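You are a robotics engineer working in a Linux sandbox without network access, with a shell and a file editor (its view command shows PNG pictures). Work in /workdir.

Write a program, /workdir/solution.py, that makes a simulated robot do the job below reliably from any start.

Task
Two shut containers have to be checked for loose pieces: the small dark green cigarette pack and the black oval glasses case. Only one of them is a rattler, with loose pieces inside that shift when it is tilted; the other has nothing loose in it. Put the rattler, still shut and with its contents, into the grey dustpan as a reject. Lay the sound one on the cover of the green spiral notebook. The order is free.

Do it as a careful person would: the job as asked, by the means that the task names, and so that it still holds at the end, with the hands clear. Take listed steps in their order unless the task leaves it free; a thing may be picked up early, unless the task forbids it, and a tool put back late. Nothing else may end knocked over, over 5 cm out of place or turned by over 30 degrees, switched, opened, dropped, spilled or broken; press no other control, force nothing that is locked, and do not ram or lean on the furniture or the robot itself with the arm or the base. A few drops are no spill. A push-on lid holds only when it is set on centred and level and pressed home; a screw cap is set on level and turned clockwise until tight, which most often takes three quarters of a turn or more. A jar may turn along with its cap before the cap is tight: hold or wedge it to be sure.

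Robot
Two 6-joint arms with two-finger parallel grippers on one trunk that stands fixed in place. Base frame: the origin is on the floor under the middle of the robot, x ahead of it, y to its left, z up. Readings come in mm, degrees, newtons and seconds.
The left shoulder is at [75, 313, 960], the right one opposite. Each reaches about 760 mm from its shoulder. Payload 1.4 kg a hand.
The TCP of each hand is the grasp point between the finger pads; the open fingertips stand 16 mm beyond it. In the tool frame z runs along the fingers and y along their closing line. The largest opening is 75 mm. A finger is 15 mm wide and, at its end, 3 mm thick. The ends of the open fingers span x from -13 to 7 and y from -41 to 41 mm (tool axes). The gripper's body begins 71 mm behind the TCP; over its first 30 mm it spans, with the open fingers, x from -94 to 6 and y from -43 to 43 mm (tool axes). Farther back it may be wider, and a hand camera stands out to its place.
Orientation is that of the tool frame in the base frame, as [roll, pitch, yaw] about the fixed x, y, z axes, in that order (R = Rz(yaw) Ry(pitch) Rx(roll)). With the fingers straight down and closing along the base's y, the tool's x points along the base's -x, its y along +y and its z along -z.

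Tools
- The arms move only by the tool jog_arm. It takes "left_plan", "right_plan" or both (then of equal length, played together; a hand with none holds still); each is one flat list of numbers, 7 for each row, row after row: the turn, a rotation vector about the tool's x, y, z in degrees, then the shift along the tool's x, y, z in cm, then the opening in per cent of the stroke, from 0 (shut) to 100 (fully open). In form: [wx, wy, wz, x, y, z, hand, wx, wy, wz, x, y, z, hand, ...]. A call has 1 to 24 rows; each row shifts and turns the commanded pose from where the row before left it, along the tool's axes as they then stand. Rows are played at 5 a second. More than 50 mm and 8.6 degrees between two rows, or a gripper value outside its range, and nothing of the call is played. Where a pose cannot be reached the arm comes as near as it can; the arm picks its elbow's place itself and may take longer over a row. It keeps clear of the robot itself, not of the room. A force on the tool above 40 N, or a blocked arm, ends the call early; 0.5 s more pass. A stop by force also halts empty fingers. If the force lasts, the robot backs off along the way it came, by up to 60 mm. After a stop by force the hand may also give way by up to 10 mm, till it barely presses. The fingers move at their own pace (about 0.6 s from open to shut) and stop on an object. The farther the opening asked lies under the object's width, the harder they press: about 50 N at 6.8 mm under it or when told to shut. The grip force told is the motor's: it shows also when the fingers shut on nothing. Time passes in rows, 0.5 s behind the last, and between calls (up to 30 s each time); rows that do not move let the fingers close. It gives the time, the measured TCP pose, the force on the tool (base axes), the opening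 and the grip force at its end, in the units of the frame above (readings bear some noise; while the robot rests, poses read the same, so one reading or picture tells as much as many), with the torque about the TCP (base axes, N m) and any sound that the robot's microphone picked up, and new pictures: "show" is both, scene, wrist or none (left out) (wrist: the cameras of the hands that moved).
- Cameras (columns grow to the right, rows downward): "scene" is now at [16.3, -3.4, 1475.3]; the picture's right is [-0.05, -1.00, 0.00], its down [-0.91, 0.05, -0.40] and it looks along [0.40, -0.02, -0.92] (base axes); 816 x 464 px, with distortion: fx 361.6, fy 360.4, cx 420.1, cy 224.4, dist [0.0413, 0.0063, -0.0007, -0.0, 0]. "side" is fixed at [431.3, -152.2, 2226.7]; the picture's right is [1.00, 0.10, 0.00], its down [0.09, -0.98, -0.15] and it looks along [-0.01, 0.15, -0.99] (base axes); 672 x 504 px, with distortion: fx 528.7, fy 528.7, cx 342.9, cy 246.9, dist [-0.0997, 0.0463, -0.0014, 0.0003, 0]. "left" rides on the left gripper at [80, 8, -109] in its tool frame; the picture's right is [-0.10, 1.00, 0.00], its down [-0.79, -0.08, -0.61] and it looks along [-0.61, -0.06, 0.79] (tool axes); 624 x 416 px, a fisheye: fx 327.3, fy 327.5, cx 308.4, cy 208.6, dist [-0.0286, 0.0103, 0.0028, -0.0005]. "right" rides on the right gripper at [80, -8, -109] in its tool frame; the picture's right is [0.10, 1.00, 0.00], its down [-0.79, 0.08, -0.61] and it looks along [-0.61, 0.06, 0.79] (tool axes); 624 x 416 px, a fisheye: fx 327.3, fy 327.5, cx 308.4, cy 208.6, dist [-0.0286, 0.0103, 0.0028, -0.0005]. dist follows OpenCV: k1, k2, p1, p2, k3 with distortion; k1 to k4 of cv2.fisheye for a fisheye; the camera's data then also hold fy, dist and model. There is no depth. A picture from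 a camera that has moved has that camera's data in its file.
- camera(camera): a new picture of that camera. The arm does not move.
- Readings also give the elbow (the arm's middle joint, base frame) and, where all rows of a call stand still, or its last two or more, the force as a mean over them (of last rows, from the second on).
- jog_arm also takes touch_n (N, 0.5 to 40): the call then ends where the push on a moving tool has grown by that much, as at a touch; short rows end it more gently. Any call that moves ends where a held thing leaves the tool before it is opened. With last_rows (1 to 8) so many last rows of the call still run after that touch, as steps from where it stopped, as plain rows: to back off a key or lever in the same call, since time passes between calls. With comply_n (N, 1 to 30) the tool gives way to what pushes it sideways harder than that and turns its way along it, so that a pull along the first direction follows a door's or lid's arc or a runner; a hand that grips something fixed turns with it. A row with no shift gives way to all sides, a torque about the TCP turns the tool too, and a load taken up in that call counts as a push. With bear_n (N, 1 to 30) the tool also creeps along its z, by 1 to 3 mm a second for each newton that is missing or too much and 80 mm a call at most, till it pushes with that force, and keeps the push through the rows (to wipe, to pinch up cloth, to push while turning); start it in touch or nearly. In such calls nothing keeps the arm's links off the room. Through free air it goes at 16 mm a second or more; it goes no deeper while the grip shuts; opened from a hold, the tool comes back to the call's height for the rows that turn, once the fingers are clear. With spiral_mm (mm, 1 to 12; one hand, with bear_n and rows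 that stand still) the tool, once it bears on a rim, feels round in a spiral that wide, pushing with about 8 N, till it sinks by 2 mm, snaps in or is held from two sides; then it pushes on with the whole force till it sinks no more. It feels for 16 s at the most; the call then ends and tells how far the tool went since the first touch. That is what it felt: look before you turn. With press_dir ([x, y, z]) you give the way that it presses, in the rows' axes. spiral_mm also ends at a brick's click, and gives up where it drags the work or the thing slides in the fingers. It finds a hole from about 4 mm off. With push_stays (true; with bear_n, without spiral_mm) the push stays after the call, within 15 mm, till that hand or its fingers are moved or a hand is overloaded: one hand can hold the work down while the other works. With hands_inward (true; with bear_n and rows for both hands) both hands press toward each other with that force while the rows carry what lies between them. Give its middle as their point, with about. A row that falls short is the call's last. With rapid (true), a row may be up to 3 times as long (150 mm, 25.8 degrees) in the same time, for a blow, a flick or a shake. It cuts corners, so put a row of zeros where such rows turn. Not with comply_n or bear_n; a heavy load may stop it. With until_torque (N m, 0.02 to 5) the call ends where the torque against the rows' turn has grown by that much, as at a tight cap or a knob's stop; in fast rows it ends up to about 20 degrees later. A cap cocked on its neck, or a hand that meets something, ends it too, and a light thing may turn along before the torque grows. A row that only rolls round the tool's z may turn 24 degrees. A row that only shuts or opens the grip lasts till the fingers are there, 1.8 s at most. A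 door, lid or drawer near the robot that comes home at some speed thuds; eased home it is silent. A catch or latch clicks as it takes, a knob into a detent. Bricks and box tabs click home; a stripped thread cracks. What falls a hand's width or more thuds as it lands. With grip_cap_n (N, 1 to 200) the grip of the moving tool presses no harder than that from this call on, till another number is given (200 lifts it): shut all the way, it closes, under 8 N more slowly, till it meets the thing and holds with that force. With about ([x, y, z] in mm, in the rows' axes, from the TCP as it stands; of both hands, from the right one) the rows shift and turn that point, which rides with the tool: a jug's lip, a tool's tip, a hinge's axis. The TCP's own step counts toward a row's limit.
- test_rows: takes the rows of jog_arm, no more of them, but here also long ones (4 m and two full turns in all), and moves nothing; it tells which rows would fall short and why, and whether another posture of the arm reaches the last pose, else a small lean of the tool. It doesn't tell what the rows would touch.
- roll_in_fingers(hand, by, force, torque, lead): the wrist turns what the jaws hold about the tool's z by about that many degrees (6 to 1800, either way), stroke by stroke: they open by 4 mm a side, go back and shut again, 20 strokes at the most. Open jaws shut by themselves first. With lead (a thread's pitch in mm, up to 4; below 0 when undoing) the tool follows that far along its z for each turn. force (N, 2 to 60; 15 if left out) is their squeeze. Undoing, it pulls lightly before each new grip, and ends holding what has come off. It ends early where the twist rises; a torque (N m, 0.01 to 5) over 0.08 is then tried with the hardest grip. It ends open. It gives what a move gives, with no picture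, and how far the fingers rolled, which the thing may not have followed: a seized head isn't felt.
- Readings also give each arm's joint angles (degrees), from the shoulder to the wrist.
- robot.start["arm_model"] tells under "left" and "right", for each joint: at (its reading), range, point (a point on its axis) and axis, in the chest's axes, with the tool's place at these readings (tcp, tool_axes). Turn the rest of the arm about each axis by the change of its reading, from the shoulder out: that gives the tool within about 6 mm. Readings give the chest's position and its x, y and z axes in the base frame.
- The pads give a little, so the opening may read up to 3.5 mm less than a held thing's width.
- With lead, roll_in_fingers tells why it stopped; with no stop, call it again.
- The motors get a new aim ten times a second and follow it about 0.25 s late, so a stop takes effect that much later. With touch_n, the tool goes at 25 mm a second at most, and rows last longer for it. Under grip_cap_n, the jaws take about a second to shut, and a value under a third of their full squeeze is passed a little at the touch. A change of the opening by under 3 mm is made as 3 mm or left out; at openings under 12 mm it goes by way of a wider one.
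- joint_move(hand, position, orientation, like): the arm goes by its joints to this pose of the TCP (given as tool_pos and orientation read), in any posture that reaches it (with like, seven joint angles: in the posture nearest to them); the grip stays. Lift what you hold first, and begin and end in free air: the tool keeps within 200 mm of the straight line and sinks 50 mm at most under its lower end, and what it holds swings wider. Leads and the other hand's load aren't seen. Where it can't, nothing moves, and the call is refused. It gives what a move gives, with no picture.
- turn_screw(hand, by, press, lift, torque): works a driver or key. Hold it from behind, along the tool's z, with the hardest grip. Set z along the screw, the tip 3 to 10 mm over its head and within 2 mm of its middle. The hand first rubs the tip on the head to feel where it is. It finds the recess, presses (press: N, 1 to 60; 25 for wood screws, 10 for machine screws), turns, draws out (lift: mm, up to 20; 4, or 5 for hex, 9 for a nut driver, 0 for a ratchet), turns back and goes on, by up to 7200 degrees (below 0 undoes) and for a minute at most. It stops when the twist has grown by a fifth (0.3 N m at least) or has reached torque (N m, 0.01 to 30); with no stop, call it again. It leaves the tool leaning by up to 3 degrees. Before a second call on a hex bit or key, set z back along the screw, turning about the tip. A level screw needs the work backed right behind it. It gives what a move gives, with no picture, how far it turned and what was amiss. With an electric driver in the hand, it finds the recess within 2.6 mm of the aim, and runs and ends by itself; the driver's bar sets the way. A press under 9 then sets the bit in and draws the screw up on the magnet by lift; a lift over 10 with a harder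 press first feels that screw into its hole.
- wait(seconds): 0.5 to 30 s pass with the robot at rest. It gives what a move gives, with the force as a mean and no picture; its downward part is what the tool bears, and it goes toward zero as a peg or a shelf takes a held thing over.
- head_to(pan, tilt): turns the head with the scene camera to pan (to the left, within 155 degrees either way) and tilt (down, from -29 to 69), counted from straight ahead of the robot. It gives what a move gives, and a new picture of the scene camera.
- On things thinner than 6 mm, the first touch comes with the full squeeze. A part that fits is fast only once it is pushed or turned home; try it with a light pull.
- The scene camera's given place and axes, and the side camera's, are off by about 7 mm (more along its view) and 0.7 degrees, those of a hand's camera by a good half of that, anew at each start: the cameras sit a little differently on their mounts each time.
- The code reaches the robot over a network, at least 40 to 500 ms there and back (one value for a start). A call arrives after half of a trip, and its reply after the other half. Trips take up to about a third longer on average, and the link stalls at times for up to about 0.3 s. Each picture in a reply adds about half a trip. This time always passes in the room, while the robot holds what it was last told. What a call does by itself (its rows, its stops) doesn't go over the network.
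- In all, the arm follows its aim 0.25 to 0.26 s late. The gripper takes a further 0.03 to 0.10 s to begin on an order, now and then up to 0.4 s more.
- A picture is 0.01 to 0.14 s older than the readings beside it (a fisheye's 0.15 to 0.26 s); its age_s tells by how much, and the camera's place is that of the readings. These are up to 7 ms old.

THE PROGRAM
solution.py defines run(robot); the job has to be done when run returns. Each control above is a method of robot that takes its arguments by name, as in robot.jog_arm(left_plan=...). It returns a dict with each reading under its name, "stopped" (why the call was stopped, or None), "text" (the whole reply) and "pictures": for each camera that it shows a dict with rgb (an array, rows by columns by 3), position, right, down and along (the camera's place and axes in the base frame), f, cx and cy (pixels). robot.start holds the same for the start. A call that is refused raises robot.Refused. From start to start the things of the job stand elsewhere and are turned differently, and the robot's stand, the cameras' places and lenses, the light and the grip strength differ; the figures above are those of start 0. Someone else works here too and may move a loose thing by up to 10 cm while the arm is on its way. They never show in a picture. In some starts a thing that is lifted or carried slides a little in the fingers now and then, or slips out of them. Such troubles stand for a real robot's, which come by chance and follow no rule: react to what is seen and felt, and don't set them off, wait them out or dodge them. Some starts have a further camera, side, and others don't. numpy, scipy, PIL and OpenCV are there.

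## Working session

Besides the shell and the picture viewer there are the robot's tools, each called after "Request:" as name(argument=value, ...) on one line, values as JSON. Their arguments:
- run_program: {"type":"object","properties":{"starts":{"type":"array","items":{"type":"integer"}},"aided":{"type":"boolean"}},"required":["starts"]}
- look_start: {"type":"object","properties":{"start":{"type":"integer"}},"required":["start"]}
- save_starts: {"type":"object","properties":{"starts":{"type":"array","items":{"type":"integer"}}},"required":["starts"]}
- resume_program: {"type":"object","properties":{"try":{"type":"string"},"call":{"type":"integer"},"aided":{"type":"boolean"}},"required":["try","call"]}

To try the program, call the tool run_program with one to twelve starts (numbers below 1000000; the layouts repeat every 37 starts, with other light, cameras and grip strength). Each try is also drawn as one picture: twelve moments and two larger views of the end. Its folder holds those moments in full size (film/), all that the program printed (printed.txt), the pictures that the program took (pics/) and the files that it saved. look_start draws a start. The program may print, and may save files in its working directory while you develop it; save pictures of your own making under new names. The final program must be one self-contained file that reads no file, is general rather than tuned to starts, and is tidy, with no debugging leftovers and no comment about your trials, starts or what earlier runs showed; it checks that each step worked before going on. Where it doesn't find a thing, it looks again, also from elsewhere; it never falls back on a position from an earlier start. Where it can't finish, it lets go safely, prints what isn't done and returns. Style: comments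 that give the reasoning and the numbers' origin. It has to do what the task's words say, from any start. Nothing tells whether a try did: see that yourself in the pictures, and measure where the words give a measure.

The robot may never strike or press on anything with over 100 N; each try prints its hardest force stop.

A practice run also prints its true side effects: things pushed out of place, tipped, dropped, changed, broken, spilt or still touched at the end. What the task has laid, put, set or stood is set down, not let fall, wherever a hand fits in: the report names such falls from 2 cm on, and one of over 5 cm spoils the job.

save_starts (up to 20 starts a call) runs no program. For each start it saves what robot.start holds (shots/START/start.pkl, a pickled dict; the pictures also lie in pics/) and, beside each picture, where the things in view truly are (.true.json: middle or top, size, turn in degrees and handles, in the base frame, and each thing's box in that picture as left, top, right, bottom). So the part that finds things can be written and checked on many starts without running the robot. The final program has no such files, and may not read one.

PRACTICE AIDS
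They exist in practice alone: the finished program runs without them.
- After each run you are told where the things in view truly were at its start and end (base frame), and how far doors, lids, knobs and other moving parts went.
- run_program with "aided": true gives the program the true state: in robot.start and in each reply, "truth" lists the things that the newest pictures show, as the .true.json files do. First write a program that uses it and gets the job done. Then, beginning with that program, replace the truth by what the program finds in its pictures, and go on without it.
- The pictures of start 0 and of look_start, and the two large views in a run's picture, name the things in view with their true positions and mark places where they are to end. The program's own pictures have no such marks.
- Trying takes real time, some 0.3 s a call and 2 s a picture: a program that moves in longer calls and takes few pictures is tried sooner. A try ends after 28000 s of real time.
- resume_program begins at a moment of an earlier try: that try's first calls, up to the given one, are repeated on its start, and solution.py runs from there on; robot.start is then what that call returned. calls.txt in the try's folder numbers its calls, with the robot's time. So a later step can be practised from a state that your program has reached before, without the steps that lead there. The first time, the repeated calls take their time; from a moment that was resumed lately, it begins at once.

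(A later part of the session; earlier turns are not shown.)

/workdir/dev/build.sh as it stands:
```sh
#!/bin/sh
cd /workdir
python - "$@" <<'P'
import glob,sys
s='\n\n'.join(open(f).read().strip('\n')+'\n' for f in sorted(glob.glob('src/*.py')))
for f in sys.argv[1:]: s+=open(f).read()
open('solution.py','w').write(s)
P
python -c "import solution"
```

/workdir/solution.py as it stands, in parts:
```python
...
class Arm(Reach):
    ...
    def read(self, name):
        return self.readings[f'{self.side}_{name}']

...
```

```bash
cd /workdir && sh dev/build.sh && wc -l solution.py && awk 'length>120' solution.py | wc -l && python -c "import ast;ast.parse(open('solution.py').read())" && sed -n 1,420p solution.py
```

```text
1551 solution.py
0
"""Check two shut containers for loose pieces and sort them.

The head's camera finds the cigarette pack, the glasses case, the notebook and the dustpan by their
edges and colours. The arms sag and read some degrees wrong, so each grip is steered by the hand's own
camera and each height is felt. A container is tilted both ways and then set down at its goal; where
one arm can't reach both, it goes by way of the bare desk to the other arm. Whatever goes wrong, the
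hands are cleared and the job goes on from a fresh look.

Lengths are in mm, angles in radians and places in the robot's base frame, unless a comment says
otherwise. A pose is a 4 x 4 matrix.
"""
from dataclasses import dataclass, replace
from functools import partial

import cv2
import numpy as np
from scipy.spatial.transform import Rotation

rad = np.radians
UP = np.array([0.0, 0.0, 1.0])
DESK = 743.0        # height of the desk and of the round top beside it
ROOTS = {'left': np.array([60.0, 300.0, 960.0]), 'right': np.array([60.0, -300.0, 960.0])}     # the first joints
REACH = 770.0       # from there to the farthest place on the desk that the fingertips touch, and the head's error
MIDDLE = np.array([500.0, 60.0, DESK])      # of the area in which the two arms work
CARRY = 80.0        # height at which things are carried: low, but over the dustpan's 64 mm when the arm sags


# ---------------------------------------------------------------------------------- geometry

def turn(axis, angle):
    """Rotation matrix about the x, y or z axis (0, 1 or 2)."""
    c, s = np.cos(angle), np.sin(angle)
    i, j = (axis + 1) % 3, (axis + 2) % 3
    matrix = np.eye(3)
    matrix[i, i], matrix[i, j], matrix[j, i], matrix[j, j] = c, -s, s, c
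    return matrix


def pose(place, axes):
    matrix = np.eye(4)
    matrix[:3, :3], matrix[:3, 3] = axes, place
    return matrix


def apply(frame, points):
    return np.asarray(points, float) @ frame[:3, :3].T + frame[:3, 3]


def shifted(frame, step):
    return pose(frame[:3, 3] + step, frame[:3, :3])


def wrap(angle):
    return (angle + np.pi) % (2 * np.pi) - np.pi


def bearing(vector):
    return np.arctan2(vector[1], vector[0])


def apart(a, b):
    """Distance of two places, seen from above."""
    return float(np.hypot(a[0] - b[0], a[1] - b[1]))


def rectangle(x0, x1, half_width, z):
    """Closed loop that runs anticlockwise, seen from above."""
    return np.array([[x0, -half_width, z], [x1, -half_width, z], [x1, half_width, z],
                     [x0, half_width, z], [x0, -half_width, z]], float)


def along(line, count):
    """That many evenly spaced points on a polyline."""
    way = np.r_[0, np.cumsum(np.linalg.norm(np.diff(line, axis=0), axis=1))]
    at = np.linspace(0, way[-1], count)
    return np.stack([np.interp(at, way, line[:, k]) for k in range(line.shape[1])], axis=1)


# ------------------------------------------------------------------------------------ things

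# The colour of a patch, or what an edge has more of on its left side. ANY is a step either way.
DARK, GREEN, LIGHT, ANY = range(4)


@dataclass(frozen=True, eq=False)
class Kind:
    """Shape of a thing, measured in close pictures.

    Its x runs along its length, and its origin lies under its middle.
    """
    name: str
    size: tuple
    hull: np.ndarray = None     # points of a dark convex body, whose silhouette is looked for
    lines: tuple = ()           # (polyline, DARK / GREEN / ANY) of further edges
    patches: tuple = ()         # (x from, x to, half width, colour) of plain parts of its top
    level: float = 0.0          # height at which most of its edges lie
    two_ended: bool = False     # whether its two ends look different
    glossy: bool = False        # whether its sides can mirror the desk, so that only its top shows
    shifts: tuple = ()          # how far short of its middle it can be gripped
    widths: tuple = ()          # the least and the most that the fingers read in a square grip
    squeeze: float = 0.0        # force of the grip, in N
    stroke: float = 0.0         # the farthest that it is drawn toward the robot at a time
    blocks: tuple = ()          # (x from, x to, y from, y to, top) of boxes that a hand must keep out of
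    bed: tuple = None           # (x from, x to, half width, height) of the area on which things are laid

    def spots(self):
        """For each patch, 16 points spread over it, and its colour."""
        return [(np.array([[x, y, self.level] for x in np.linspace(x0, x1, 4) for y in np.linspace(-half, half, 4)]),
                 colour) for x0, x1, half, colour in self.patches]


def rounded_body(length, width, height, plan, section):
    """Points on a superellipsoid; the two exponents tell how square its plan and section are."""
    def power(value, exponent):
        return np.sign(value) * np.abs(value) ** (2 / exponent)
    around, up = np.meshgrid((np.arange(64) + 0.5) * np.pi / 32, np.linspace(-1.57, 1.57, 21))
    inset = width / 2 * (1 - power(np.cos(up), section))
    end = 0.62 * width - inset
    x = np.sign(np.cos(around)) * (length / 2 - 0.62 * width) + end * power(np.cos(around), plan)
    y = (width / 2 - inset) * power(np.sin(around), plan)
    return np.stack([x, y, height / 2 * (1 + power(np.sin(up), section))], axis=-1).reshape(-1, 3)


def upset(kind, order, *patches):
    """A container as it may lie after a fall: its axes in another order, and only these patches known."""
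    size = tuple(kind.size[axis] for axis in order)
    return replace(kind, size=size, hull=(kind.hull - kind.size[2] / 2 * UP)[:, order] + size[2] / 2 * UP,
                   lines=(), patches=patches, level=kind.level * size[2] / kind.size[2])


def strap_reach(x):
    """How far from the case's axis its stiff strap stands out; it arches along one side, at half height."""
    return 42 - 0.0046 * x ** 2


# A carton takes only a light grip; 15 N is still some 70 times its weight.
PACK = Kind('cigarette pack', (88, 46, 21), level=21, two_ended=True, glossy=True,
            shifts=(0, 14, -14, 26, -26), widths=(40, 51), squeeze=15, stroke=100, blocks=((-44, 44, -23, 23, 21),),
            patches=((-6, 38, 17, GREEN), (-37, -17, 15, LIGHT)),
            hull=np.vstack([rectangle(-43.8, 43.8, 23, 0), rectangle(-43.8, 43.8, 23, 20.5)]),
            lines=((rectangle(-41.5, -13.5, 18.8, 20.5)[::-1], DARK),))         # its white label
# A finger between the case and its strap would wedge there, so the grip goes round both: 72.5 mm at the middle.
CASE = Kind('glasses case', (159, 61, 39), patches=((-60, 60, 20, DARK),), level=20,
            shifts=(5, -5, 22, -22, 38), widths=(61.5, 73.5), squeeze=25, stroke=50,
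            hull=rounded_body(159, 61, 38.5, 2.4, 2.6), blocks=((-80, 80, -31, 31, 40),))
UPSET = {CASE: (upset(CASE, [0, 2, 1], (-60, 60, 10, DARK)),),                      # on its side
         PACK: (upset(PACK, [0, 1, 2], (-6, 38, 17, GREEN)),                        # face down
                upset(PACK, [0, 2, 1], (-6, 38, 6, GREEN)),                         # on its side
                upset(PACK, [1, 2, 0], (-17, 17, 6, GREEN)))}                       # on end
NOTEBOOK = Kind('notebook', (210, 152, 13), patches=((-90, 90, 60, GREEN),), level=12,
                lines=((rectangle(-105, 105, 75, 12), GREEN),),
                blocks=((-105, 105, -77, 77, 13),), bed=(-105, 105, 72, 13))
DUSTPAN = Kind('dustpan', (214, 244, 64), patches=((73, 96, 100, DARK),), level=2, two_ended=True, lines=(
    (rectangle(62, 107, 120, 2), DARK),                                                         # rubber lip
    (np.array([[97, 121, 3], [-103, 121, 50], [-103, -121, 50], [97, -121, 3]], float), ANY),   # walls' tops
    *((np.array([[50, y, 0], [-68, y, 0]], float), ANY) for y in (121, -121)),                  # side walls' feet
    *((np.array([[-125, y, 46], [-220, y, 52]], float), ANY) for y in (11, -11))),              # handle
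    blocks=((-110, -100, -122, 122, 64), (-238, -100, -15, 15, 64),
            *((-110, x, y - 3, y + 3, 34 - 0.235 * x) for y in (121, -121) for x in range(-80, 101, 20))),
    bed=(-100, 62, 117, 2))


@dataclass(frozen=True, eq=False)
class Thing:
    kind: Kind
    place: np.ndarray
    yaw: float

    @property
    def frame(self):
        return pose(self.place, turn(2, self.yaw))


# ------------------------------------------------------------------------------------ vision

class View:
    """A picture with its camera's geometry and a mask of the pixels that can be used."""

    def __init__(self, picture):
        self.place = np.array(picture['position'], float)
        u, _, v = np.linalg.svd(np.array([picture['right'], picture['down'], picture['along']], float))
        self.axes = u @ v
        self.focal = np.array([picture['f'], picture.get('fy', picture['f'])])
        self.centre = np.array([picture['cx'], picture['cy']])
        self.dist = np.array(picture.get('dist', np.zeros(5)), float)
        self.fisheye = picture.get('model') == 'fisheye'
        # Logarithms make edges equally strong in bright and dim light; the 6 calms the grain of black.
        rgb = np.asarray(picture['rgb'], np.float32)
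        self.log = np.log(cv2.GaussianBlur(rgb, (0, 0), 0.6) + 6)
        red, green, blue = np.moveaxis(self.log, 2, 0)
        dark = -self.log.max(axis=2)
        # Most of the room is light grey, which gives its brightness and the camera's colour cast. The
        # greens looked for are far from red but may lean to blue.
        cast = np.clip(np.median(green - red), -0.2, 0.15)
        self.features = np.dstack([dark - np.percentile(dark, 30), np.minimum(green - red - cast, green - blue + 0.25)])
        dark, green = np.moveaxis(self.features, 2, 0)
        # Glare adds white to the glossy pack, which thins its green as much as it lightens it.
        unglared = green * np.exp(np.clip(0.8 - dark, 0, 0.5))
        light = np.minimum((0.8 - dark) / 0.3, (0.25 - green) / 0.1)
        black = np.minimum((dark - 0.45) / 0.3, (0.35 - np.abs(green)) / 0.1)
        self.paint = np.clip(np.dstack([black, (unglared - 0.05) / 0.1, light]), 0, 1)
        self.novel = np.ones(rgb.shape[:2], np.float32)         # 0 where the middle of a container can't be
        self.usable = np.zeros(rgb.shape[:2], np.uint8)
        self.usable[2:-2, 2:-2] = 1
        if self.fisheye:        # the corners beyond 64 degrees are black
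            v, u = np.indices(self.usable.shape)
            self.usable[np.hypot(u - self.centre[0], v - self.centre[1]) > 1.03 * self.focal[0]] = 0

    def pixels(self, points):
        q = (np.asarray(points, float) - self.place) @ self.axes.T
        k = self.dist
        if self.fisheye:
            r = np.maximum(np.hypot(q[..., 0], q[..., 1]), 1e-9)
            t = np.arctan2(r, q[..., 2])
            xy = q[..., :2] * (t * np.polyval([k[3], k[2], k[1], k[0], 1], np.minimum(t * t, 1.5)) / r)[..., None]
        else:
            x, y = (q[..., i] / np.maximum(q[..., 2], 1.0) for i in (0, 1))
            r2 = np.minimum(x * x + y * y, 3.0)     # the lens model holds only inside the picture
            g = np.polyval([k[4], k[1], k[0], 1], r2)
            xy = np.stack([x * g + 2 * k[2] * x * y + k[3] * (r2 + 2 * x * x),
                           y * g + 2 * k[3] * x * y + k[2] * (r2 + 2 * y * y)], axis=-1)
        return np.clip(xy * self.focal + self.centre, -5000, 5000)

    def sample(self, image, pixels):
        """The image's values at a 2-D array of pixels, and whether each of them can be used."""
        u, v = (np.ascontiguousarray(pixels[..., i], np.float32) for i in (0, 1))
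        return (cv2.remap(image, u, v, cv2.INTER_LINEAR, borderMode=cv2.BORDER_REPLICATE),
                cv2.remap(self.usable, u, v, cv2.INTER_NEAREST) > 0)

    def hide(self, points, margin=4):
        """Mask whatever lies behind the convex hull of these points."""
        hull = cv2.convexHull(np.round(self.pixels(points)).astype(np.int32))
        cv2.fillConvexPoly(self.usable, hull, 0)
        cv2.polylines(self.usable, [hull], True, 0, 2 * margin)

    def rule_out(self, earlier):
        """Note as clutter all that looks as it did in an earlier view; the head repeats a pose within 2 pixels."""
        near = np.ones((5, 5))
        change = np.maximum(cv2.erode(earlier.log, near) - self.log, self.log - cv2.dilate(earlier.log, near))
        changed = (cv2.blur(change.max(axis=2), (3, 3)) > 0.2) | (earlier.usable == 0)
        self.novel = np.float32(cv2.dilate(np.uint8(changed), np.ones((21, 21))))


def cut(lines, spacing):
    """Cut polylines into short pieces: their starts, their ends and their sort of edge."""
    starts, ends, sorts = [], [], []
    for line, sort in lines:
        points = along(line, 2 + int(np.linalg.norm(np.diff(line, axis=0), axis=1).sum() / spacing))
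        starts.append(points[:-1])
        ends.append(points[1:])
        sorts += [sort] * (len(points) - 1)
    return np.vstack(starts), np.vstack(ends), np.array(sorts)


def edges_of(kind, eye, pieces):
    """The edges that a thing shows to a camera at `eye`, both in the thing's own frame."""
    lines = list(kind.lines)
    if kind.hull is not None:
        sight = -eye / np.linalg.norm(eye)
        right = np.cross(sight, [1.0, 0.0, 0.0])
        right /= np.linalg.norm(right)
        q = (kind.hull - eye) @ np.array([right, np.cross(right, sight), sight]).T
        rim = cv2.convexHull((1000 * q[:, :2] / q[:, 2:]).astype(np.float32), returnPoints=False).ravel()
        lines.append((kind.hull[np.r_[rim, rim[0]]], DARK))
    return cut(lines, 2 * (kind.size[0] + kind.size[1]) / pieces)


def fit_edges(view, edges, project, spread, reaches):
    """Adjust parameters until a model's edges lie on the picture's.

    edges(p) gives the model's pieces of edge, project(p, points) their pixels. The parameters start
    at zero and are held there with the standard deviations `spread`. Each round looks for edges as
    many pixels to either side as `reaches` says. Returns the parameters, the share of the model's
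    edges that is in view, and the share of those that the picture confirms.
    """
    spread = np.asarray(spread, float)
    p = np.zeros(len(spread))
    for reach in reaches:
        starts, ends, sorts = edges(p)
        middles = (starts + ends) / 2
        at = project(p, middles)
        piece = project(p, ends) - project(p, starts)
        normal = piece[:, ::-1] * [1, -1] / np.maximum(np.linalg.norm(piece, axis=1), 1e-6)[:, None]
        # A step is the difference of the means to both sides. They are wide in the early rounds, so
        # that print and the case's thin strap hardly count. All is sampled in half pixels.
        band = max(4, min(int(1.4 * reach), 20))
        steps = np.arange(-2 * reach, 2 * reach + 1) / 2
        across = (np.arange(-2 * reach - band, 2 * reach + band) + 0.5) / 2
        profile, usable = view.sample(view.features, at[:, None] + across[:, None] * normal[:, None])
        profile = np.where((sorts == GREEN)[:, None], profile[..., 1], profile[..., 0])
        sums = np.cumsum(np.pad(profile, ((0, 0), (1, 0))), axis=1)
        rise = (sums[:, 2 * band:] - 2 * sums[:, band:-band] + sums[:, :-2 * band]) / band
        rise *= usable[:, 2 * band - 1:] & usable[:, :1 - 2 * band]
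        rise[sorts == ANY] = np.abs(rise[sorts == ANY])
        best = np.argmax(rise * np.exp(-0.5 * (steps / (reach + 2)) ** 2), axis=1)
        rows = np.arange(len(best))
        peak = np.clip(rise - 0.6 * rise[rows, best][:, None], 0, None) * (np.abs(steps - steps[best][:, None]) <= 2)
        offset = peak @ steps / np.maximum(peak.sum(axis=1), 1e-9)
        seen = usable[:, usable.shape[1] // 2]
        found = seen & (rise[rows, best] > 0.1)         # about three times the grain
        slope = np.stack([((project(p + 0.01 * step, middles) - at) * normal).sum(axis=1) / 0.01
                          for step in np.diag(spread)], axis=1)
        change = np.zeros(len(p))
        for scale in np.geomspace(reach, max(reach / 5, 0.7), 6):
            # Stray edges (shadows, print, the case's strap) fade as the scale shrinks. Neighbouring
            # pieces err alike, so each counts as uncertain by three times the scale.
            weight = found / (1 + ((offset - slope @ change) / scale) ** 2) ** 2 / (3 * scale) ** 2
            change = np.linalg.solve(slope.T * weight @ slope + np.eye(len(p)), slope.T * weight @ offset - p / spread)
        p = p + change * spread
    confirmed = found & (np.abs(offset - slope @ change) < 1.6)
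    return p, seen.mean(), confirmed.sum() / max(seen.sum(), 1)


@dataclass(frozen=True, eq=False)
class Sighting:
    thing: Thing
    tilt: np.ndarray        # rotation from the camera's reported axes to its true ones
    seen: float             # share of its edges that is in view
    quality: float          # share of those that is confirmed; halved if its colours are wrong


def as_shown(thing, tilt, pivot):
    """The pose in which a thing shows to a camera that is tilted about a pivot without knowing it."""
    return pose(pivot - tilt.T @ pivot, tilt.T) @ thing.frame


def refine(view, thing, pivot=None, reaches=(6, 4, 3, 3)):
    """Fit a thing that lies level near this guess.

    Its height is fitted too, by its size in the picture. With a pivot (the TCP, for a hand's camera)
    so is the hand's tilt, as the hand lies up to 6 degrees from its reading.
    """
    def decode(p):
        tilt = np.eye(3) if pivot is None else Rotation.from_rotvec([p[4], p[5], 0]).as_matrix()
        return replace(thing, place=thing.place + p[:3], yaw=thing.yaw + p[3]), tilt

    def frame(p):
        return as_shown(*decode(p), view.place if pivot is None else pivot)

    spread = [30, 30, 10, 0.3] + ([] if pivot is None else [rad(3), rad(3)])
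    p, seen, confirmed = fit_edges(
        view, lambda p: edges_of(thing.kind, apply(np.linalg.inv(frame(p)), view.place), 120),
        lambda p, points: view.pixels(apply(frame(p), points)), spread, reaches)
    colours = [1.0]
    for spots, colour in thing.kind.spots():
        paint, usable = view.sample(view.paint, view.pixels(apply(frame(p), spots))[None])
        if usable.any():        # print, glare or a thing on top may cover up to 40 % of a patch
            colours.append(paint[..., colour][usable].mean() / 0.6)
    return Sighting(*decode(p), seen, confirmed * (1 + min(colours)) / 2)


class Plan:
    """A picture laid flat on a level plane: a square of cells, rows along x and columns along y."""

    def __init__(self, view, middle, radius, cell):
        self.cell = cell
        ticks = np.arange(-radius, radius + cell, cell)
        self.places = np.asarray(middle, float) + np.stack(
            [*np.meshgrid(ticks, ticks, indexing='ij'), np.zeros((len(ticks),) * 2)], axis=-1)
        self.pixels = view.pixels(self.places)


def candidates(view, kind, middle, radius, count):
    """The likeliest poses of a thing within a radius: its edges are slid and turned over the plan.

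    A step of the turn moves a thing's ends by about two cells, the width of a blurred edge.
    """
    cell, step = (3.0, rad(9)) if kind.size[0] < 100 else (5.0, rad(4))
    pad = int((0.5 * np.hypot(*kind.size[:2]) + 60) / cell)
    plan = Plan(view, middle + kind.level * UP, radius + pad * cell, cell)
    features, usable = view.sample(cv2.GaussianBlur(view.features, (0, 0), 1.5 if view.fisheye else 0.4), plan.pixels)
    features = cv2.GaussianBlur(features, (0, 0), 1.0)
    usable = cv2.erode(usable.astype(np.uint8), np.ones((3, 3)))
    slopes = [[np.float32(usable * g) for g in np.gradient(features[..., k])] for k in (0, 1)]
    paint = cv2.GaussianBlur(view.sample(view.paint, plan.pixels)[0] * usable[..., None], (0, 0), 1.0)
    matches = {}

    def match(sort, sector):
        """How well each cell suits an edge that faces this way; capped, so no one edge rules."""
        if (sort, sector) not in matches:
            gx, gy = slopes[int(sort == GREEN)]
            c, s = np.float32(np.cos(sector * np.pi / 18)), np.float32(np.sin(sector * np.pi / 18))
            across, aslant = gx * c + gy * s, np.abs(gy * c - gx * s)
            fit = (0.5 * np.abs(across) if sort == ANY else across) - 0.5 * aslant
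            matches[sort, sector] = np.clip(fit / 0.12, 0, 1)
        return matches[sort, sector]

    side = len(usable) - 2 * pad
    best, best_yaw = np.zeros((side, side), np.float32), np.zeros((side, side))
    for yaw in np.arange(0, 2 * np.pi if kind.two_ended else np.pi, step):
        frame = Thing(kind, middle, yaw).frame
        starts, ends, sorts = edges_of(kind, apply(np.linalg.inv(frame), view.place), 28)
        rays = apply(frame, np.stack([starts, ends])) - view.place
        flat = view.place + rays * (middle[2] + kind.level - view.place[2]) / rays[..., 2:] - middle
        score = np.zeros_like(best)
        for start, end, sort in zip(*flat, sorts):
            i, j = pad + np.clip(np.round((start + end)[:2] / 2 / cell).astype(int), -pad, pad)
            score += match(sort, int(round(bearing(end - start) * 18 / np.pi + 9)) % 36)[i:i + side, j:j + side]
        colours = [sum(paint[i:i + side, j:j + side, colour] for i, j in
                       pad + np.round((apply(frame, spots) - middle)[:, :2] / cell).astype(int)) / len(spots)
                   for spots, colour in kind.spots()]
        score *= (1 + np.minimum(np.min(colours, axis=0) / 0.6, 1)) / len(sorts)
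        best_yaw[score > best] = yaw
        best = np.maximum(best, score)
    # What stands upright at the desk's back, such as a book's spine, can look like a container lying far behind it.
    to_middle, *to_roots = (np.linalg.norm((plan.places - centre)[pad:-pad, pad:-pad, :2], axis=2)
                            for centre in (middle, *ROOTS.values()))
    best *= (to_middle < radius) & (np.minimum(*to_roots) < REACH + kind.size[1] / 2)
    if kind.hull is not None:
        best *= view.sample(view.novel, plan.pixels[pad:-pad, pad:-pad])[0]
    found = []
    for _ in range(count):
        i, j = np.unravel_index(np.argmax(best), best.shape)
        found.append(Thing(kind, plan.places[i + pad, j + pad] - kind.level * UP, best_yaw[i, j]))
        cv2.circle(best, (int(j), int(i)), int(kind.size[1] / 3 / cell), 0, -1)
    return found


# A thing's outline changes with the angle that it is seen from, so the desk is searched in six parts.
TILES = np.array([[x, y, DESK] for x in (360, 680) for y in (-350, 50, 450)])
```

```bash
cd /workdir && sed -n 420,860p solution.py
```

```text
TILES = np.array([[x, y, DESK] for x in (360, 680) for y in (-350, 50, 450)])


def moved(a, b, distance, degrees):
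    """Whether two poses of a thing differ by more than this; which end is in front doesn't count."""
    return apart(a.place, b.place) > distance or abs(wrap(2 * (a.yaw - b.yaw))) / 2 > rad(degrees)


def rank(sighting, expected=None):
    """How sure a sighting is. Where the thing is expected it needs less proof, as glare may hide half of it."""
    trust = 1.35 if expected and not moved(sighting.thing, expected, 45, 20) else 1
    return sighting.quality * min(1, sighting.seen + 0.4) * trust


def find_from_afar(view, kind, middles=TILES, radius=260, expected=None):
    """The best sighting of a thing around one of these places, on a support of their height."""
    guesses = [guess for middle in middles for guess in candidates(view, kind, middle, radius, 3)]
    guesses += [expected] if expected else []
    if kind.two_ended:
        guesses += [replace(guess, yaw=guess.yaw + np.pi) for guess in guesses]
    best = max((refine(view, guess) for guess in guesses), key=partial(rank, expected=expected))
    # From so far, size tells the height poorly: slide the thing along the line of sight to its support.
    sight = best.thing.place - view.place
    place = view.place + sight * (middles[0][2] - view.place[2]) / sight[2]
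    return replace(best, thing=replace(best.thing, place=place))


def find_from_hand(view, expected, pivot):
    """The best sighting of a thing near where it is expected, or up to 130 mm off if it was moved."""
    kind, reaches, key = expected.kind, (18, 12, 8, 5, 3, 3), partial(rank, expected=expected)
    guesses = [expected] + candidates(view, kind, expected.place, 130, 3)
    if kind.two_ended:
        guesses += [replace(guess, yaw=guess.yaw + np.pi) for guess in guesses[1:]]
    best = max((refine(view, guess, pivot, reaches) for guess in guesses), key=key)
    # A fit may have caught on a shadow or on the strap, so try again from a little to each side,
    # and from nearer and farther, as the arm's height can be 30 mm off.
    again = [replace(best.thing, place=apply(best.thing.frame, step) * [1, 1, 0] + expected.place * UP)
             for step in ([0, 0, 0], [12, 0, 0], [-12, 0, 0], [0, 5, 0], [0, -5, 0])]
    sight = (best.thing.place - view.place) / (view.place[2] - best.thing.place[2])
    again += [replace(best.thing, place=best.thing.place + lower * sight) for lower in (-20, 20)]
    if kind.glossy:
        again += [replace(guess, kind=replace(kind, hull=kind.hull[kind.hull[:, 2] > 0])) for guess in again]
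    best = max([best] + [refine(view, guess, pivot, reaches[1:]) for guess in again], key=key)
    return replace(best, thing=replace(best.thing, kind=kind))


def or_upset(sighting, postures, find, expected):
    """This sighting, unless it is doubtful and find(posture) fits better by a sixth for one of the postures."""
    others = [find(posture) for posture in postures if rank(sighting) < 0.85]
    return max([sighting] + others, key=lambda other: rank(other, expected) * (1.17 if other is sighting else 1))


def strap_side(view, frame):
    """Above zero if the case's strap, a dark line 2 mm wide, shows on its +y side; below zero if on the other."""
    x, across = np.meshgrid(np.linspace(-32, 32, 17), np.arange(-8.0, 7.0), indexing='ij')
    strengths = []
    for side in (1, -1):
        points = np.stack([x, side * (strap_reach(x) + across), np.full_like(x, CASE.level)], axis=-1)
        dark, usable = view.sample(view.features[..., DARK], view.pixels(apply(frame, points)))
        line = (dark[:, 2:-2] - np.maximum(dark[:, :-4], dark[:, 4:])) * (usable[:, :-4] & usable[:, 4:])
        strengths.append(np.clip(line, 0, None).max(axis=1).mean())
    return strengths[0] - strengths[1]


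def fit_mount(view, tool):
    """Where the open fingers truly are in a hand camera's picture.

    The camera sits some 3 mm off on its mount, half of what the case leaves free beside each finger.
    Returns the shift, in the tool's axes, and the share of the fingers' outline that was confirmed.
    """
    # One finger as its camera sees it, in the tool's axes: along its back to the tip, then along its pad.
    outline = np.array([[6.5, 58.5, -45], [6.5, 49.5, -24], [6.5, 45, -12], [6.5, 42.5, 0], [6.5, 40.5, 12],
                        [6, 39, 17], [0, 38, 17], [-6, 37.5, 13], [-13, 37.5, 6], [-25, 37.5, -12], [-40, 37.5, -35]])
    edges = cut([(outline, DARK), (outline[::-1] * [1, -1, 1], DARK)], 2.0)
    shift, _, confirmed = fit_edges(view, lambda p: edges, lambda p, points: view.pixels(apply(tool, points + p)),
                                    [4, 4, 4], (24, 14, 9, 5, 3, 3))
    return shift, confirmed


def hide_hand(view, tool, width):
    """Mask the fingers and the gripper's body in its own camera's picture."""
    for side in (1, -1):
        for part in ([[7, 0, 17], [7, 4, 14], [-13, 0, 8], [7, 8, -14], [-27, 0, -14]],
                     [[7, 8, -14], [-27, 0, -14], [7, 27, -54], [7, 27, -68], [-65, 0, -68]]):
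            view.hide(apply(tool, (np.array(part) + [0, width / 2, 0]) * [1, side, 1]))
    view.hide(apply(tool, [[6, y, z] for y in range(-60, 61, 20) for z in (-62, -100)]))


# -------------------------------------------------------------------------------------- arms

class Trouble(Exception):
    """A step did not work. The job goes on from a fresh look."""


def facing(heading, lean, roll=0.0):
    """Axes of a hand that points down, leans toward `heading` and is then rolled.

    Without a roll its camera hangs on the underside, so it can lean 45 degrees at most at the desk.
    """
    return turn(2, heading) @ turn(1, np.pi - lean) @ turn(2, roll)


def hand_points(width):
    """Points all over a hand with that opening, in the tool's axes, from the gripper's given dimensions."""
    fingers = [[x, side * (width / 2 + y), z] for side in (1, -1) for x, y, z in (
        (6, 2, 17), (-6, 2, 13), (7, 8, -12), (-25, 5, -12), (7, 16, -33), (7, 27, -55), (-50, 15, -55))]
    body = [[x, y, z] for x in range(-94, 7, 25) for y in (-43, 0, 43) for z in (-71, -101)]
    camera = [[x, y, z] for x in (68, 98) for y in (-22, 22) for z in (-102, -130)]
    wrist = [[x, y, -166] for x in (-80, -8) for y in (-36, 36)]
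    return np.array(fingers + body + camera + wrist, float)


OPEN_HAND = hand_points(75)


def headroom(tool):
    """How far a hand could sink before it meets the robot's own body.

    That is a wide plate which reaches to x = 165 and, with the margin that the robot keeps, z = 875.
    A steep ramp stands for its front face, so that paths climb over it smoothly.
    """
    x, _, z = apply(tool, OPEN_HAND).T
    return (z - 875 + 4 * np.maximum(x - 165, 0)).min()


def raised(tool):
    return shifted(tool, max(-headroom(tool), 0) * UP)


def in_steps(between, longest, widest):
    """The fewest poses along a path from between(0) to between(1) with steps that short, clear of the body."""
    for count in range(1, 100):
        path = [raised(between(part)) for part in np.linspace(0, 1, count + 1)]
        if all(np.linalg.norm(b[:3, 3] - a[:3, 3]) < longest
               and Rotation.from_matrix(a[:3, :3].T @ b[:3, :3]).magnitude() < widest for a, b in zip(path, path[1:])):
            break
    return path[1:]


class Reach:
    """Kinematics of one arm. Lengths and limits are those of robot.start['arm_model'].

    The joints are: swivel, shoulder, elbow, wrist pitch, wrist yaw and roll.
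    """
    OFFSET, UPPER, FORE, BEND, WRIST = 20.0, 264.0, 252.3, rad(13.76), 74.0
    TCP = np.array([44.0, 0.0, 166.3])      # from the last two joints, in the tool's axes
    # 5 degrees inside the limits. The elbow stays 18 degrees short of straight: nearer to it, the
    # joints' friction is reckoned as a force of over 40 N and stops the arm.
    LOW, HIGH = rad([-100, -83, 32, -83, -83, -113]), rad([100, 113, 170, 83, 83, 113])

    def __init__(self, side):
        self.side = side
        self.outward = 1 if side == 'left' else -1
        self.root = ROOTS[side]

    def links(self, q):
        """The places of shoulder, elbow, wrist and last joints, and the tool's pose."""
        swivel = turn(2, q[0])
        joints = [self.root + swivel[:, 0] * self.OFFSET]
        for length, pitch in ((self.UPPER, q[1]), (self.FORE, q[1] + q[2] - self.BEND), (self.WRIST, sum(q[1:4]))):
            joints.append(joints[-1] + swivel @ [np.sin(pitch), 0, np.cos(pitch)] * length)
        axes = swivel @ turn(1, sum(q[1:4])) @ turn(0, q[4]) @ turn(2, q[5])
        return joints, pose(joints[-1] + axes @ self.TCP, axes)

    def angles(self, tool):
        """Joint angles for a pose, elbow up. Out of reach, the elbow comes out straight."""
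        x, y, z = tool[:3, 3] - tool[:3, :3] @ self.TCP - self.root
        swivel = np.arctan2(y, x)
        axes = turn(2, -swivel) @ tool[:3, :3]
        pitch = np.arctan2(axes[0, 2], axes[2, 2]) % (2 * np.pi)
        out, up = np.hypot(x, y) - self.OFFSET - self.WRIST * np.sin(pitch), z - self.WRIST * np.cos(pitch)
        bend = np.arccos(np.clip((out ** 2 + up ** 2 - self.UPPER ** 2 - self.FORE ** 2)
                                 / (2 * self.UPPER * self.FORE), -1, 1))
        shoulder = np.arctan2(out, up) - np.arctan2(self.FORE * np.sin(bend), self.UPPER + self.FORE * np.cos(bend))
        elbow = bend + self.BEND
        return np.array([swivel, shoulder, elbow, pitch - shoulder - elbow,
                         -np.arcsin(np.clip(axes[1, 2], -1, 1)), np.arctan2(axes[1, 0], axes[1, 1])])

    def slack(self, tool):
        """How far the tightest joint is from its limit; below zero the pose is out of reach.

        Each 4 mm of headroom count as a degree.
        """
        q = self.angles(tool)
        slack = min((q - self.LOW).min(), (self.HIGH - q).min())
        return slack if slack < -0.1 else min(slack, rad(headroom(tool) / 4))

    def inward(self, place):
        """Level direction from a place toward the arm's root."""
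        return (self.root - place) * [1, 1, 0] / apart(self.root, place)

    def within_reach(self, tool, elbow=LOW[2]):
        """The pose, drawn in till the elbow is bent that far, and raised clear of the robot's body."""
        while self.angles(tool)[2] < elbow and apart(tool[:3, 3], self.root) > 200:
            tool = shifted(tool, 2 * self.inward(tool[:3, 3]))
        return raised(tool)


class Arm(Reach):
    """One arm, with its last readings, its commanded pose and what its camera has taught it."""

    def __init__(self, robot, side):
        super().__init__(side)
        self.robot = robot
        self.readings = robot.start
        self.aim = self.tool            # the commanded pose, from which the rows count
        self.opening = 75.0             # as commanded
        self.load = None                # the kind of thing that is held,
        self.grip = None                # the tool's pose in that thing's frame,
        self.width = None               # the opening when it was gripped,
        self.source = None              # and the thing as it lay before
        self.sounds = 0                 # calls in which the microphone picked something up
        self.offset = np.zeros(3)       # from a place as the head sees it to the same in this arm's readings
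        self.mount, self.mount_quality = np.zeros(3), 0.0
        self.fit_camera()

    def read(self, name):
        return self.readings[f'{self.side}_{name}']

    @property
    def tool(self):
        """The tool's pose as it was last read."""
        axes = Rotation.from_euler('xyz', self.read('orientation'), degrees=True).as_matrix()
        return pose(self.read('tool_pos'), axes)

    def jog(self, path, **options):
        """One call of jog_arm through these poses, one to a row: degrees, cm and per cent of the stroke."""
        rows = []
        for target in path:
            step = np.linalg.inv(self.aim) @ target
            spin = Rotation.from_matrix(step[:3, :3]).as_rotvec(degrees=True)
            rows += [*spin, *step[:3, 3] / 10, self.opening / 0.75]
            self.aim = target
        try:
            self.readings = self.robot.jog_arm(**{f'{self.side}_plan': [float(v) for v in rows]}, **options)
        except self.robot.Refused as refusal:
            self.aim = self.tool
            raise Trouble(f'a move of the {self.side} arm was refused: {refusal}') from refusal
        heard = self.readings.get('heard')
        self.sounds += bool(heard) and 'thud' not in str(heard)     # a thud is something that fell

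    def play(self, path, show=False, **options):
        """Go through these poses, and check that the arm got there and still has its load."""
        for first in range(0, len(path), 24):
            if show and first + 24 >= len(path):
                options['show'] = 'wrist'
            self.jog(path[first:first + 24], **options)
            problem = self.readings['stopped']
            # A row that falls short ends the call too, but does not count as a stop.
            if not problem and 'out of reach' in self.readings['text']:
                problem = 'it did not get to where it was sent'
            # The soft arm may be held back without a stop by force; 50 mm is over three times its lag.
            if not problem and np.linalg.norm(self.tool[:3, 3] - self.aim[:3, 3]) > 50:
                problem = 'something holds it back'
                self.jog([self.tool], rapid=True)
            if problem:         # the robot's own command is then back at about where the tool is
                self.aim = self.tool
            # Fingers without force are either on their way to shut, or have only eased for a moment.
            if self.load and (problem or self.read('grasp_force') < self.load.squeeze / 4):
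                self.jog([self.aim] * 5, **options)
            if self.load and self.read('width') < 12:       # nothing that is carried is thinner than 21 mm
                problem, self.load = f'the {self.load.name} is no longer in the fingers', None
            if problem:
                raise Trouble(f'{self.side} arm: {problem}')

    def line(self, aim, pace=20, rest=0, **options):
        """Straight to a commanded pose, by `pace` mm and 6 degrees a row at most, then `rest` rows at rest."""
        start = self.aim
        shift = aim[:3, 3] - start[:3, 3]
        spin = Rotation.from_matrix(start[:3, :3].T @ aim[:3, :3]).as_rotvec()
        path = in_steps(lambda part: pose(start[:3, 3] + shift * part, start[:3, :3] @ Rotation.from_rotvec(
            spin * part).as_matrix()), pace, rad(6))
        self.play(path + [path[-1]] * rest, **options)

    def move(self, target, **options):
        """Straight to a nearby pose, counted from where the tool is.

        The soft arm trails its command by up to 15 mm. So the next step of an approach makes up for
        what the one before left over.
        """
        tool = self.tool
        self.line(self.within_reach(pose(self.aim[:3, 3] + target[:3, 3] - tool[:3, 3],
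                                         target[:3, :3] @ tool[:3, :3].T @ self.aim[:3, :3])), **options)

    def rise(self, height, **options):
        """Straight up. A stretched arm lifts poorly, so it draws in as it goes: a degree at the elbow for 7 mm."""
        self.line(self.within_reach(shifted(self.aim, height * UP), self.LOW[2] + rad(max(height, 0) / 7)), **options)

    def swing(self, *targets, rest=0, **options):
        """Long moves through free air, by the joints so that none meets its limit; slower with a load.

        When a nearly straight elbow bends or stretches fast, the hand strays up to 50 mm above or below
        its readings. So the swing keeps it bent by 50 degrees, and the rest goes by 3 mm a row.
        """
        def between(start, target, part):
            first, last = self.angles(start), self.angles(target)
            tool = self.links(first + (last - first) * part)[1]
            return shifted(tool, max(start[2, 3] + (target[2, 3] - start[2, 3]) * part - tool[2, 3], 0) * UP)

        def creep(start, target):
            return list(np.linspace(start, target, 1 + int(np.ceil(apart(start[:3, 3], target[:3, 3]) / 3))))[1:]

        bent = partial(self.within_reach, elbow=rad(50))
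        path = [self.aim] + creep(self.aim, bent(self.aim))
        for target in map(bent, targets):
            path += in_steps(partial(between, path[-1], target), *((50, rad(11)) if self.load else (70, rad(14))))
            path.append(path[-1])           # fast rows would cut the corner without this rest
        path += creep(path[-1], self.within_reach(targets[-1]))
        self.play(path[1:] + [path[-1]] * rest, rapid=True, **options)

    def park(self):
        """Fold the arm out to its side, high above the desk and out of the head's view of it."""
        self.opening = 75.0
        parked = self.links(rad([72 * self.outward, 10, 88, 80, 0, 0]))[1]
        if not np.allclose(self.aim, parked, atol=0.01):
            self.swing(parked)

    def learn_offset(self, change):
        """Head and hand each err by about 20 mm; a larger difference means that the thing was moved."""
        self.offset = np.clip(self.offset + change, -45, 45)

    def fit_camera(self):
        """Keep the best fit of the open fingers; a dark background spoils some."""
        if self.read('width') > 73:
            mount, quality = fit_mount(View(self.readings['pictures'][self.side]), self.tool)
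            if quality > max(self.mount_quality, 0.6):
                self.mount, self.mount_quality = mount, quality

    def hide_in(self, view):
        """Mask this arm and its load in another camera's picture. Its links are about 110 mm thick."""
        joints, tool = self.links(self.angles(self.tool))
        cube = np.array([[x, y, z] for x in (-55, 55) for y in (-55, 55) for z in (-55, 55)])
        for a, b in zip(joints, joints[1:]):
            view.hide(np.vstack([a + cube, b + cube]), 2)
        view.hide(apply(tool, hand_points(self.read('width'))))
        if self.load:
            view.hide(apply(tool @ np.linalg.inv(self.grip), self.load.hull))

    def view(self):
        """The picture that came with the last move, with the hand masked."""
        self.fit_camera()
        view = View(self.readings['pictures'][self.side])
        view.place -= self.tool[:3, :3] @ self.mount
        hide_hand(view, self.tool, self.read('width'))
        return view


# ---------------------------------------------------------------------------------- planning
# Choices are weighed by costs. A cost of 1 is a small drawback, and infinity rules a choice out.

TILT = rad(60)                          # loose things slide at 45 degrees at the latest
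DEPTH = 18.5                            # height of the TCP over the foot of a thing that it grips
HOOK = 15.0                             # how far under a container's top the fingertips go to move it
TIP = np.array([1.0, 0.0, 17.0])        # the end of the shut fingers, in the tool's axes


def gap(points, things):
    """The least room between these points and the things; below zero a point is inside one."""
    least = np.inf
    for thing in things:
        x, y, z = ((points - thing.place) @ turn(2, thing.yaw)).T
        for x0, x1, y0, y1, top in thing.kind.blocks:
            least = min(least, np.max([x0 - x, x - x1, y0 - y, y - y1, z - top], axis=0).min())
    return least


def obstacles(thing, things):
    """Those of the things that are higher than what this one lies on."""
    return [other for other in things if other.place[2] + other.kind.size[2] > thing.place[2] + 3]


def footprint(thing):
    """Points along a container's outline; the case's round ends count as cut off by 5 mm."""
    x, y = np.array(thing.kind.size[:2]) / 2 - (5 if thing.kind is CASE else 0)
    return apply(thing.frame, along(rectangle(-x, x, y, 0), 25))


def margin(points, goal):
    """How far these points lie inside the goal's bed; below zero one sticks out."""
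    x0, x1, half_width, _ = goal.kind.bed
    x, y, _ = apply(np.linalg.inv(goal.frame), points).T
    return np.min([x - x0, x1 - x, half_width - np.abs(y)])


def strain(arm, thing, grip, things):
    """Cost of holding a thing where it lies.

    The head's places are off by about 20 mm, so 25 mm of room and 20 degrees in each joint should be spare.
    A hand that seems to lack a few millimetres may still fit, and is the last resort.
    """
    tool = thing.frame @ grip
    slack = arm.slack(tool)
    if slack < 0:
        return np.inf
    room = gap(apply(tool, OPEN_HAND), obstacles(thing, things))
    if room < -12:
        return np.inf
    return max(1 - slack / rad(20), 0) * 3 + max(1 - room / 25, 0) ** 2 * 6 + max(-room, 0) * 2


def grips(kind):
    """Ways to hold a container across its width: (cost, the tool's pose in its frame).

    A lean of about 20 degrees lays more of the pads along the thing, which steadies it. Leaning farther
    adds reach, and so does holding it nearer to one end. The grip is deep, so that the thing can slide
    a long way before it falls: it leaves 2 mm under the tips.
    """
    return [(((lean - 20) / 18) ** 2 + max(lean - 35, 0) / 5 + (shift / 14) ** 2,
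             pose(turn(2, end) @ [-shift, 0, DEPTH], facing(end, rad(lean))))
            for end in (0, np.pi) for lean in (0, 10, 20, 28, 35, 40, 45) for shift in kind.shifts]


def way_in(kind, grip):
    """Where the fingers go down for a grip.

    The case and its strap leave them only 1 mm a side at the middle. So they go down 44 mm from it,
    where the strap is lower, and then glide along to the middle, which centres the case.
    """
    return pose([np.copysign(44, grip[0, 3]), 0, DEPTH], grip[:3, :3]) if kind is CASE else grip


def lookout(tool):
    """From where the hand first looks at what it will grip in this pose; the whole case shows past the fingers."""
    return tool @ pose([15, 0, -110], np.eye(3))


def holds_on(arm, thing, things):
    """The grips that this arm can take on a thing where it lies, with their costs."""
    found = []
    for cost, grip in grips(thing.kind):
        entry = way_in(thing.kind, grip)
        cost += max(strain(arm, thing, tool, things) for tool in (grip, entry))
        if cost < np.inf:
            awkward = arm.slack(arm.within_reach(lookout(thing.frame @ entry))) < 0
            found.append((cost + 4 * awkward, grip))
    return found


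def berths_on(goal, kind):
    """Places for a container on or in its goal: (cost, the container there), the best first.
```

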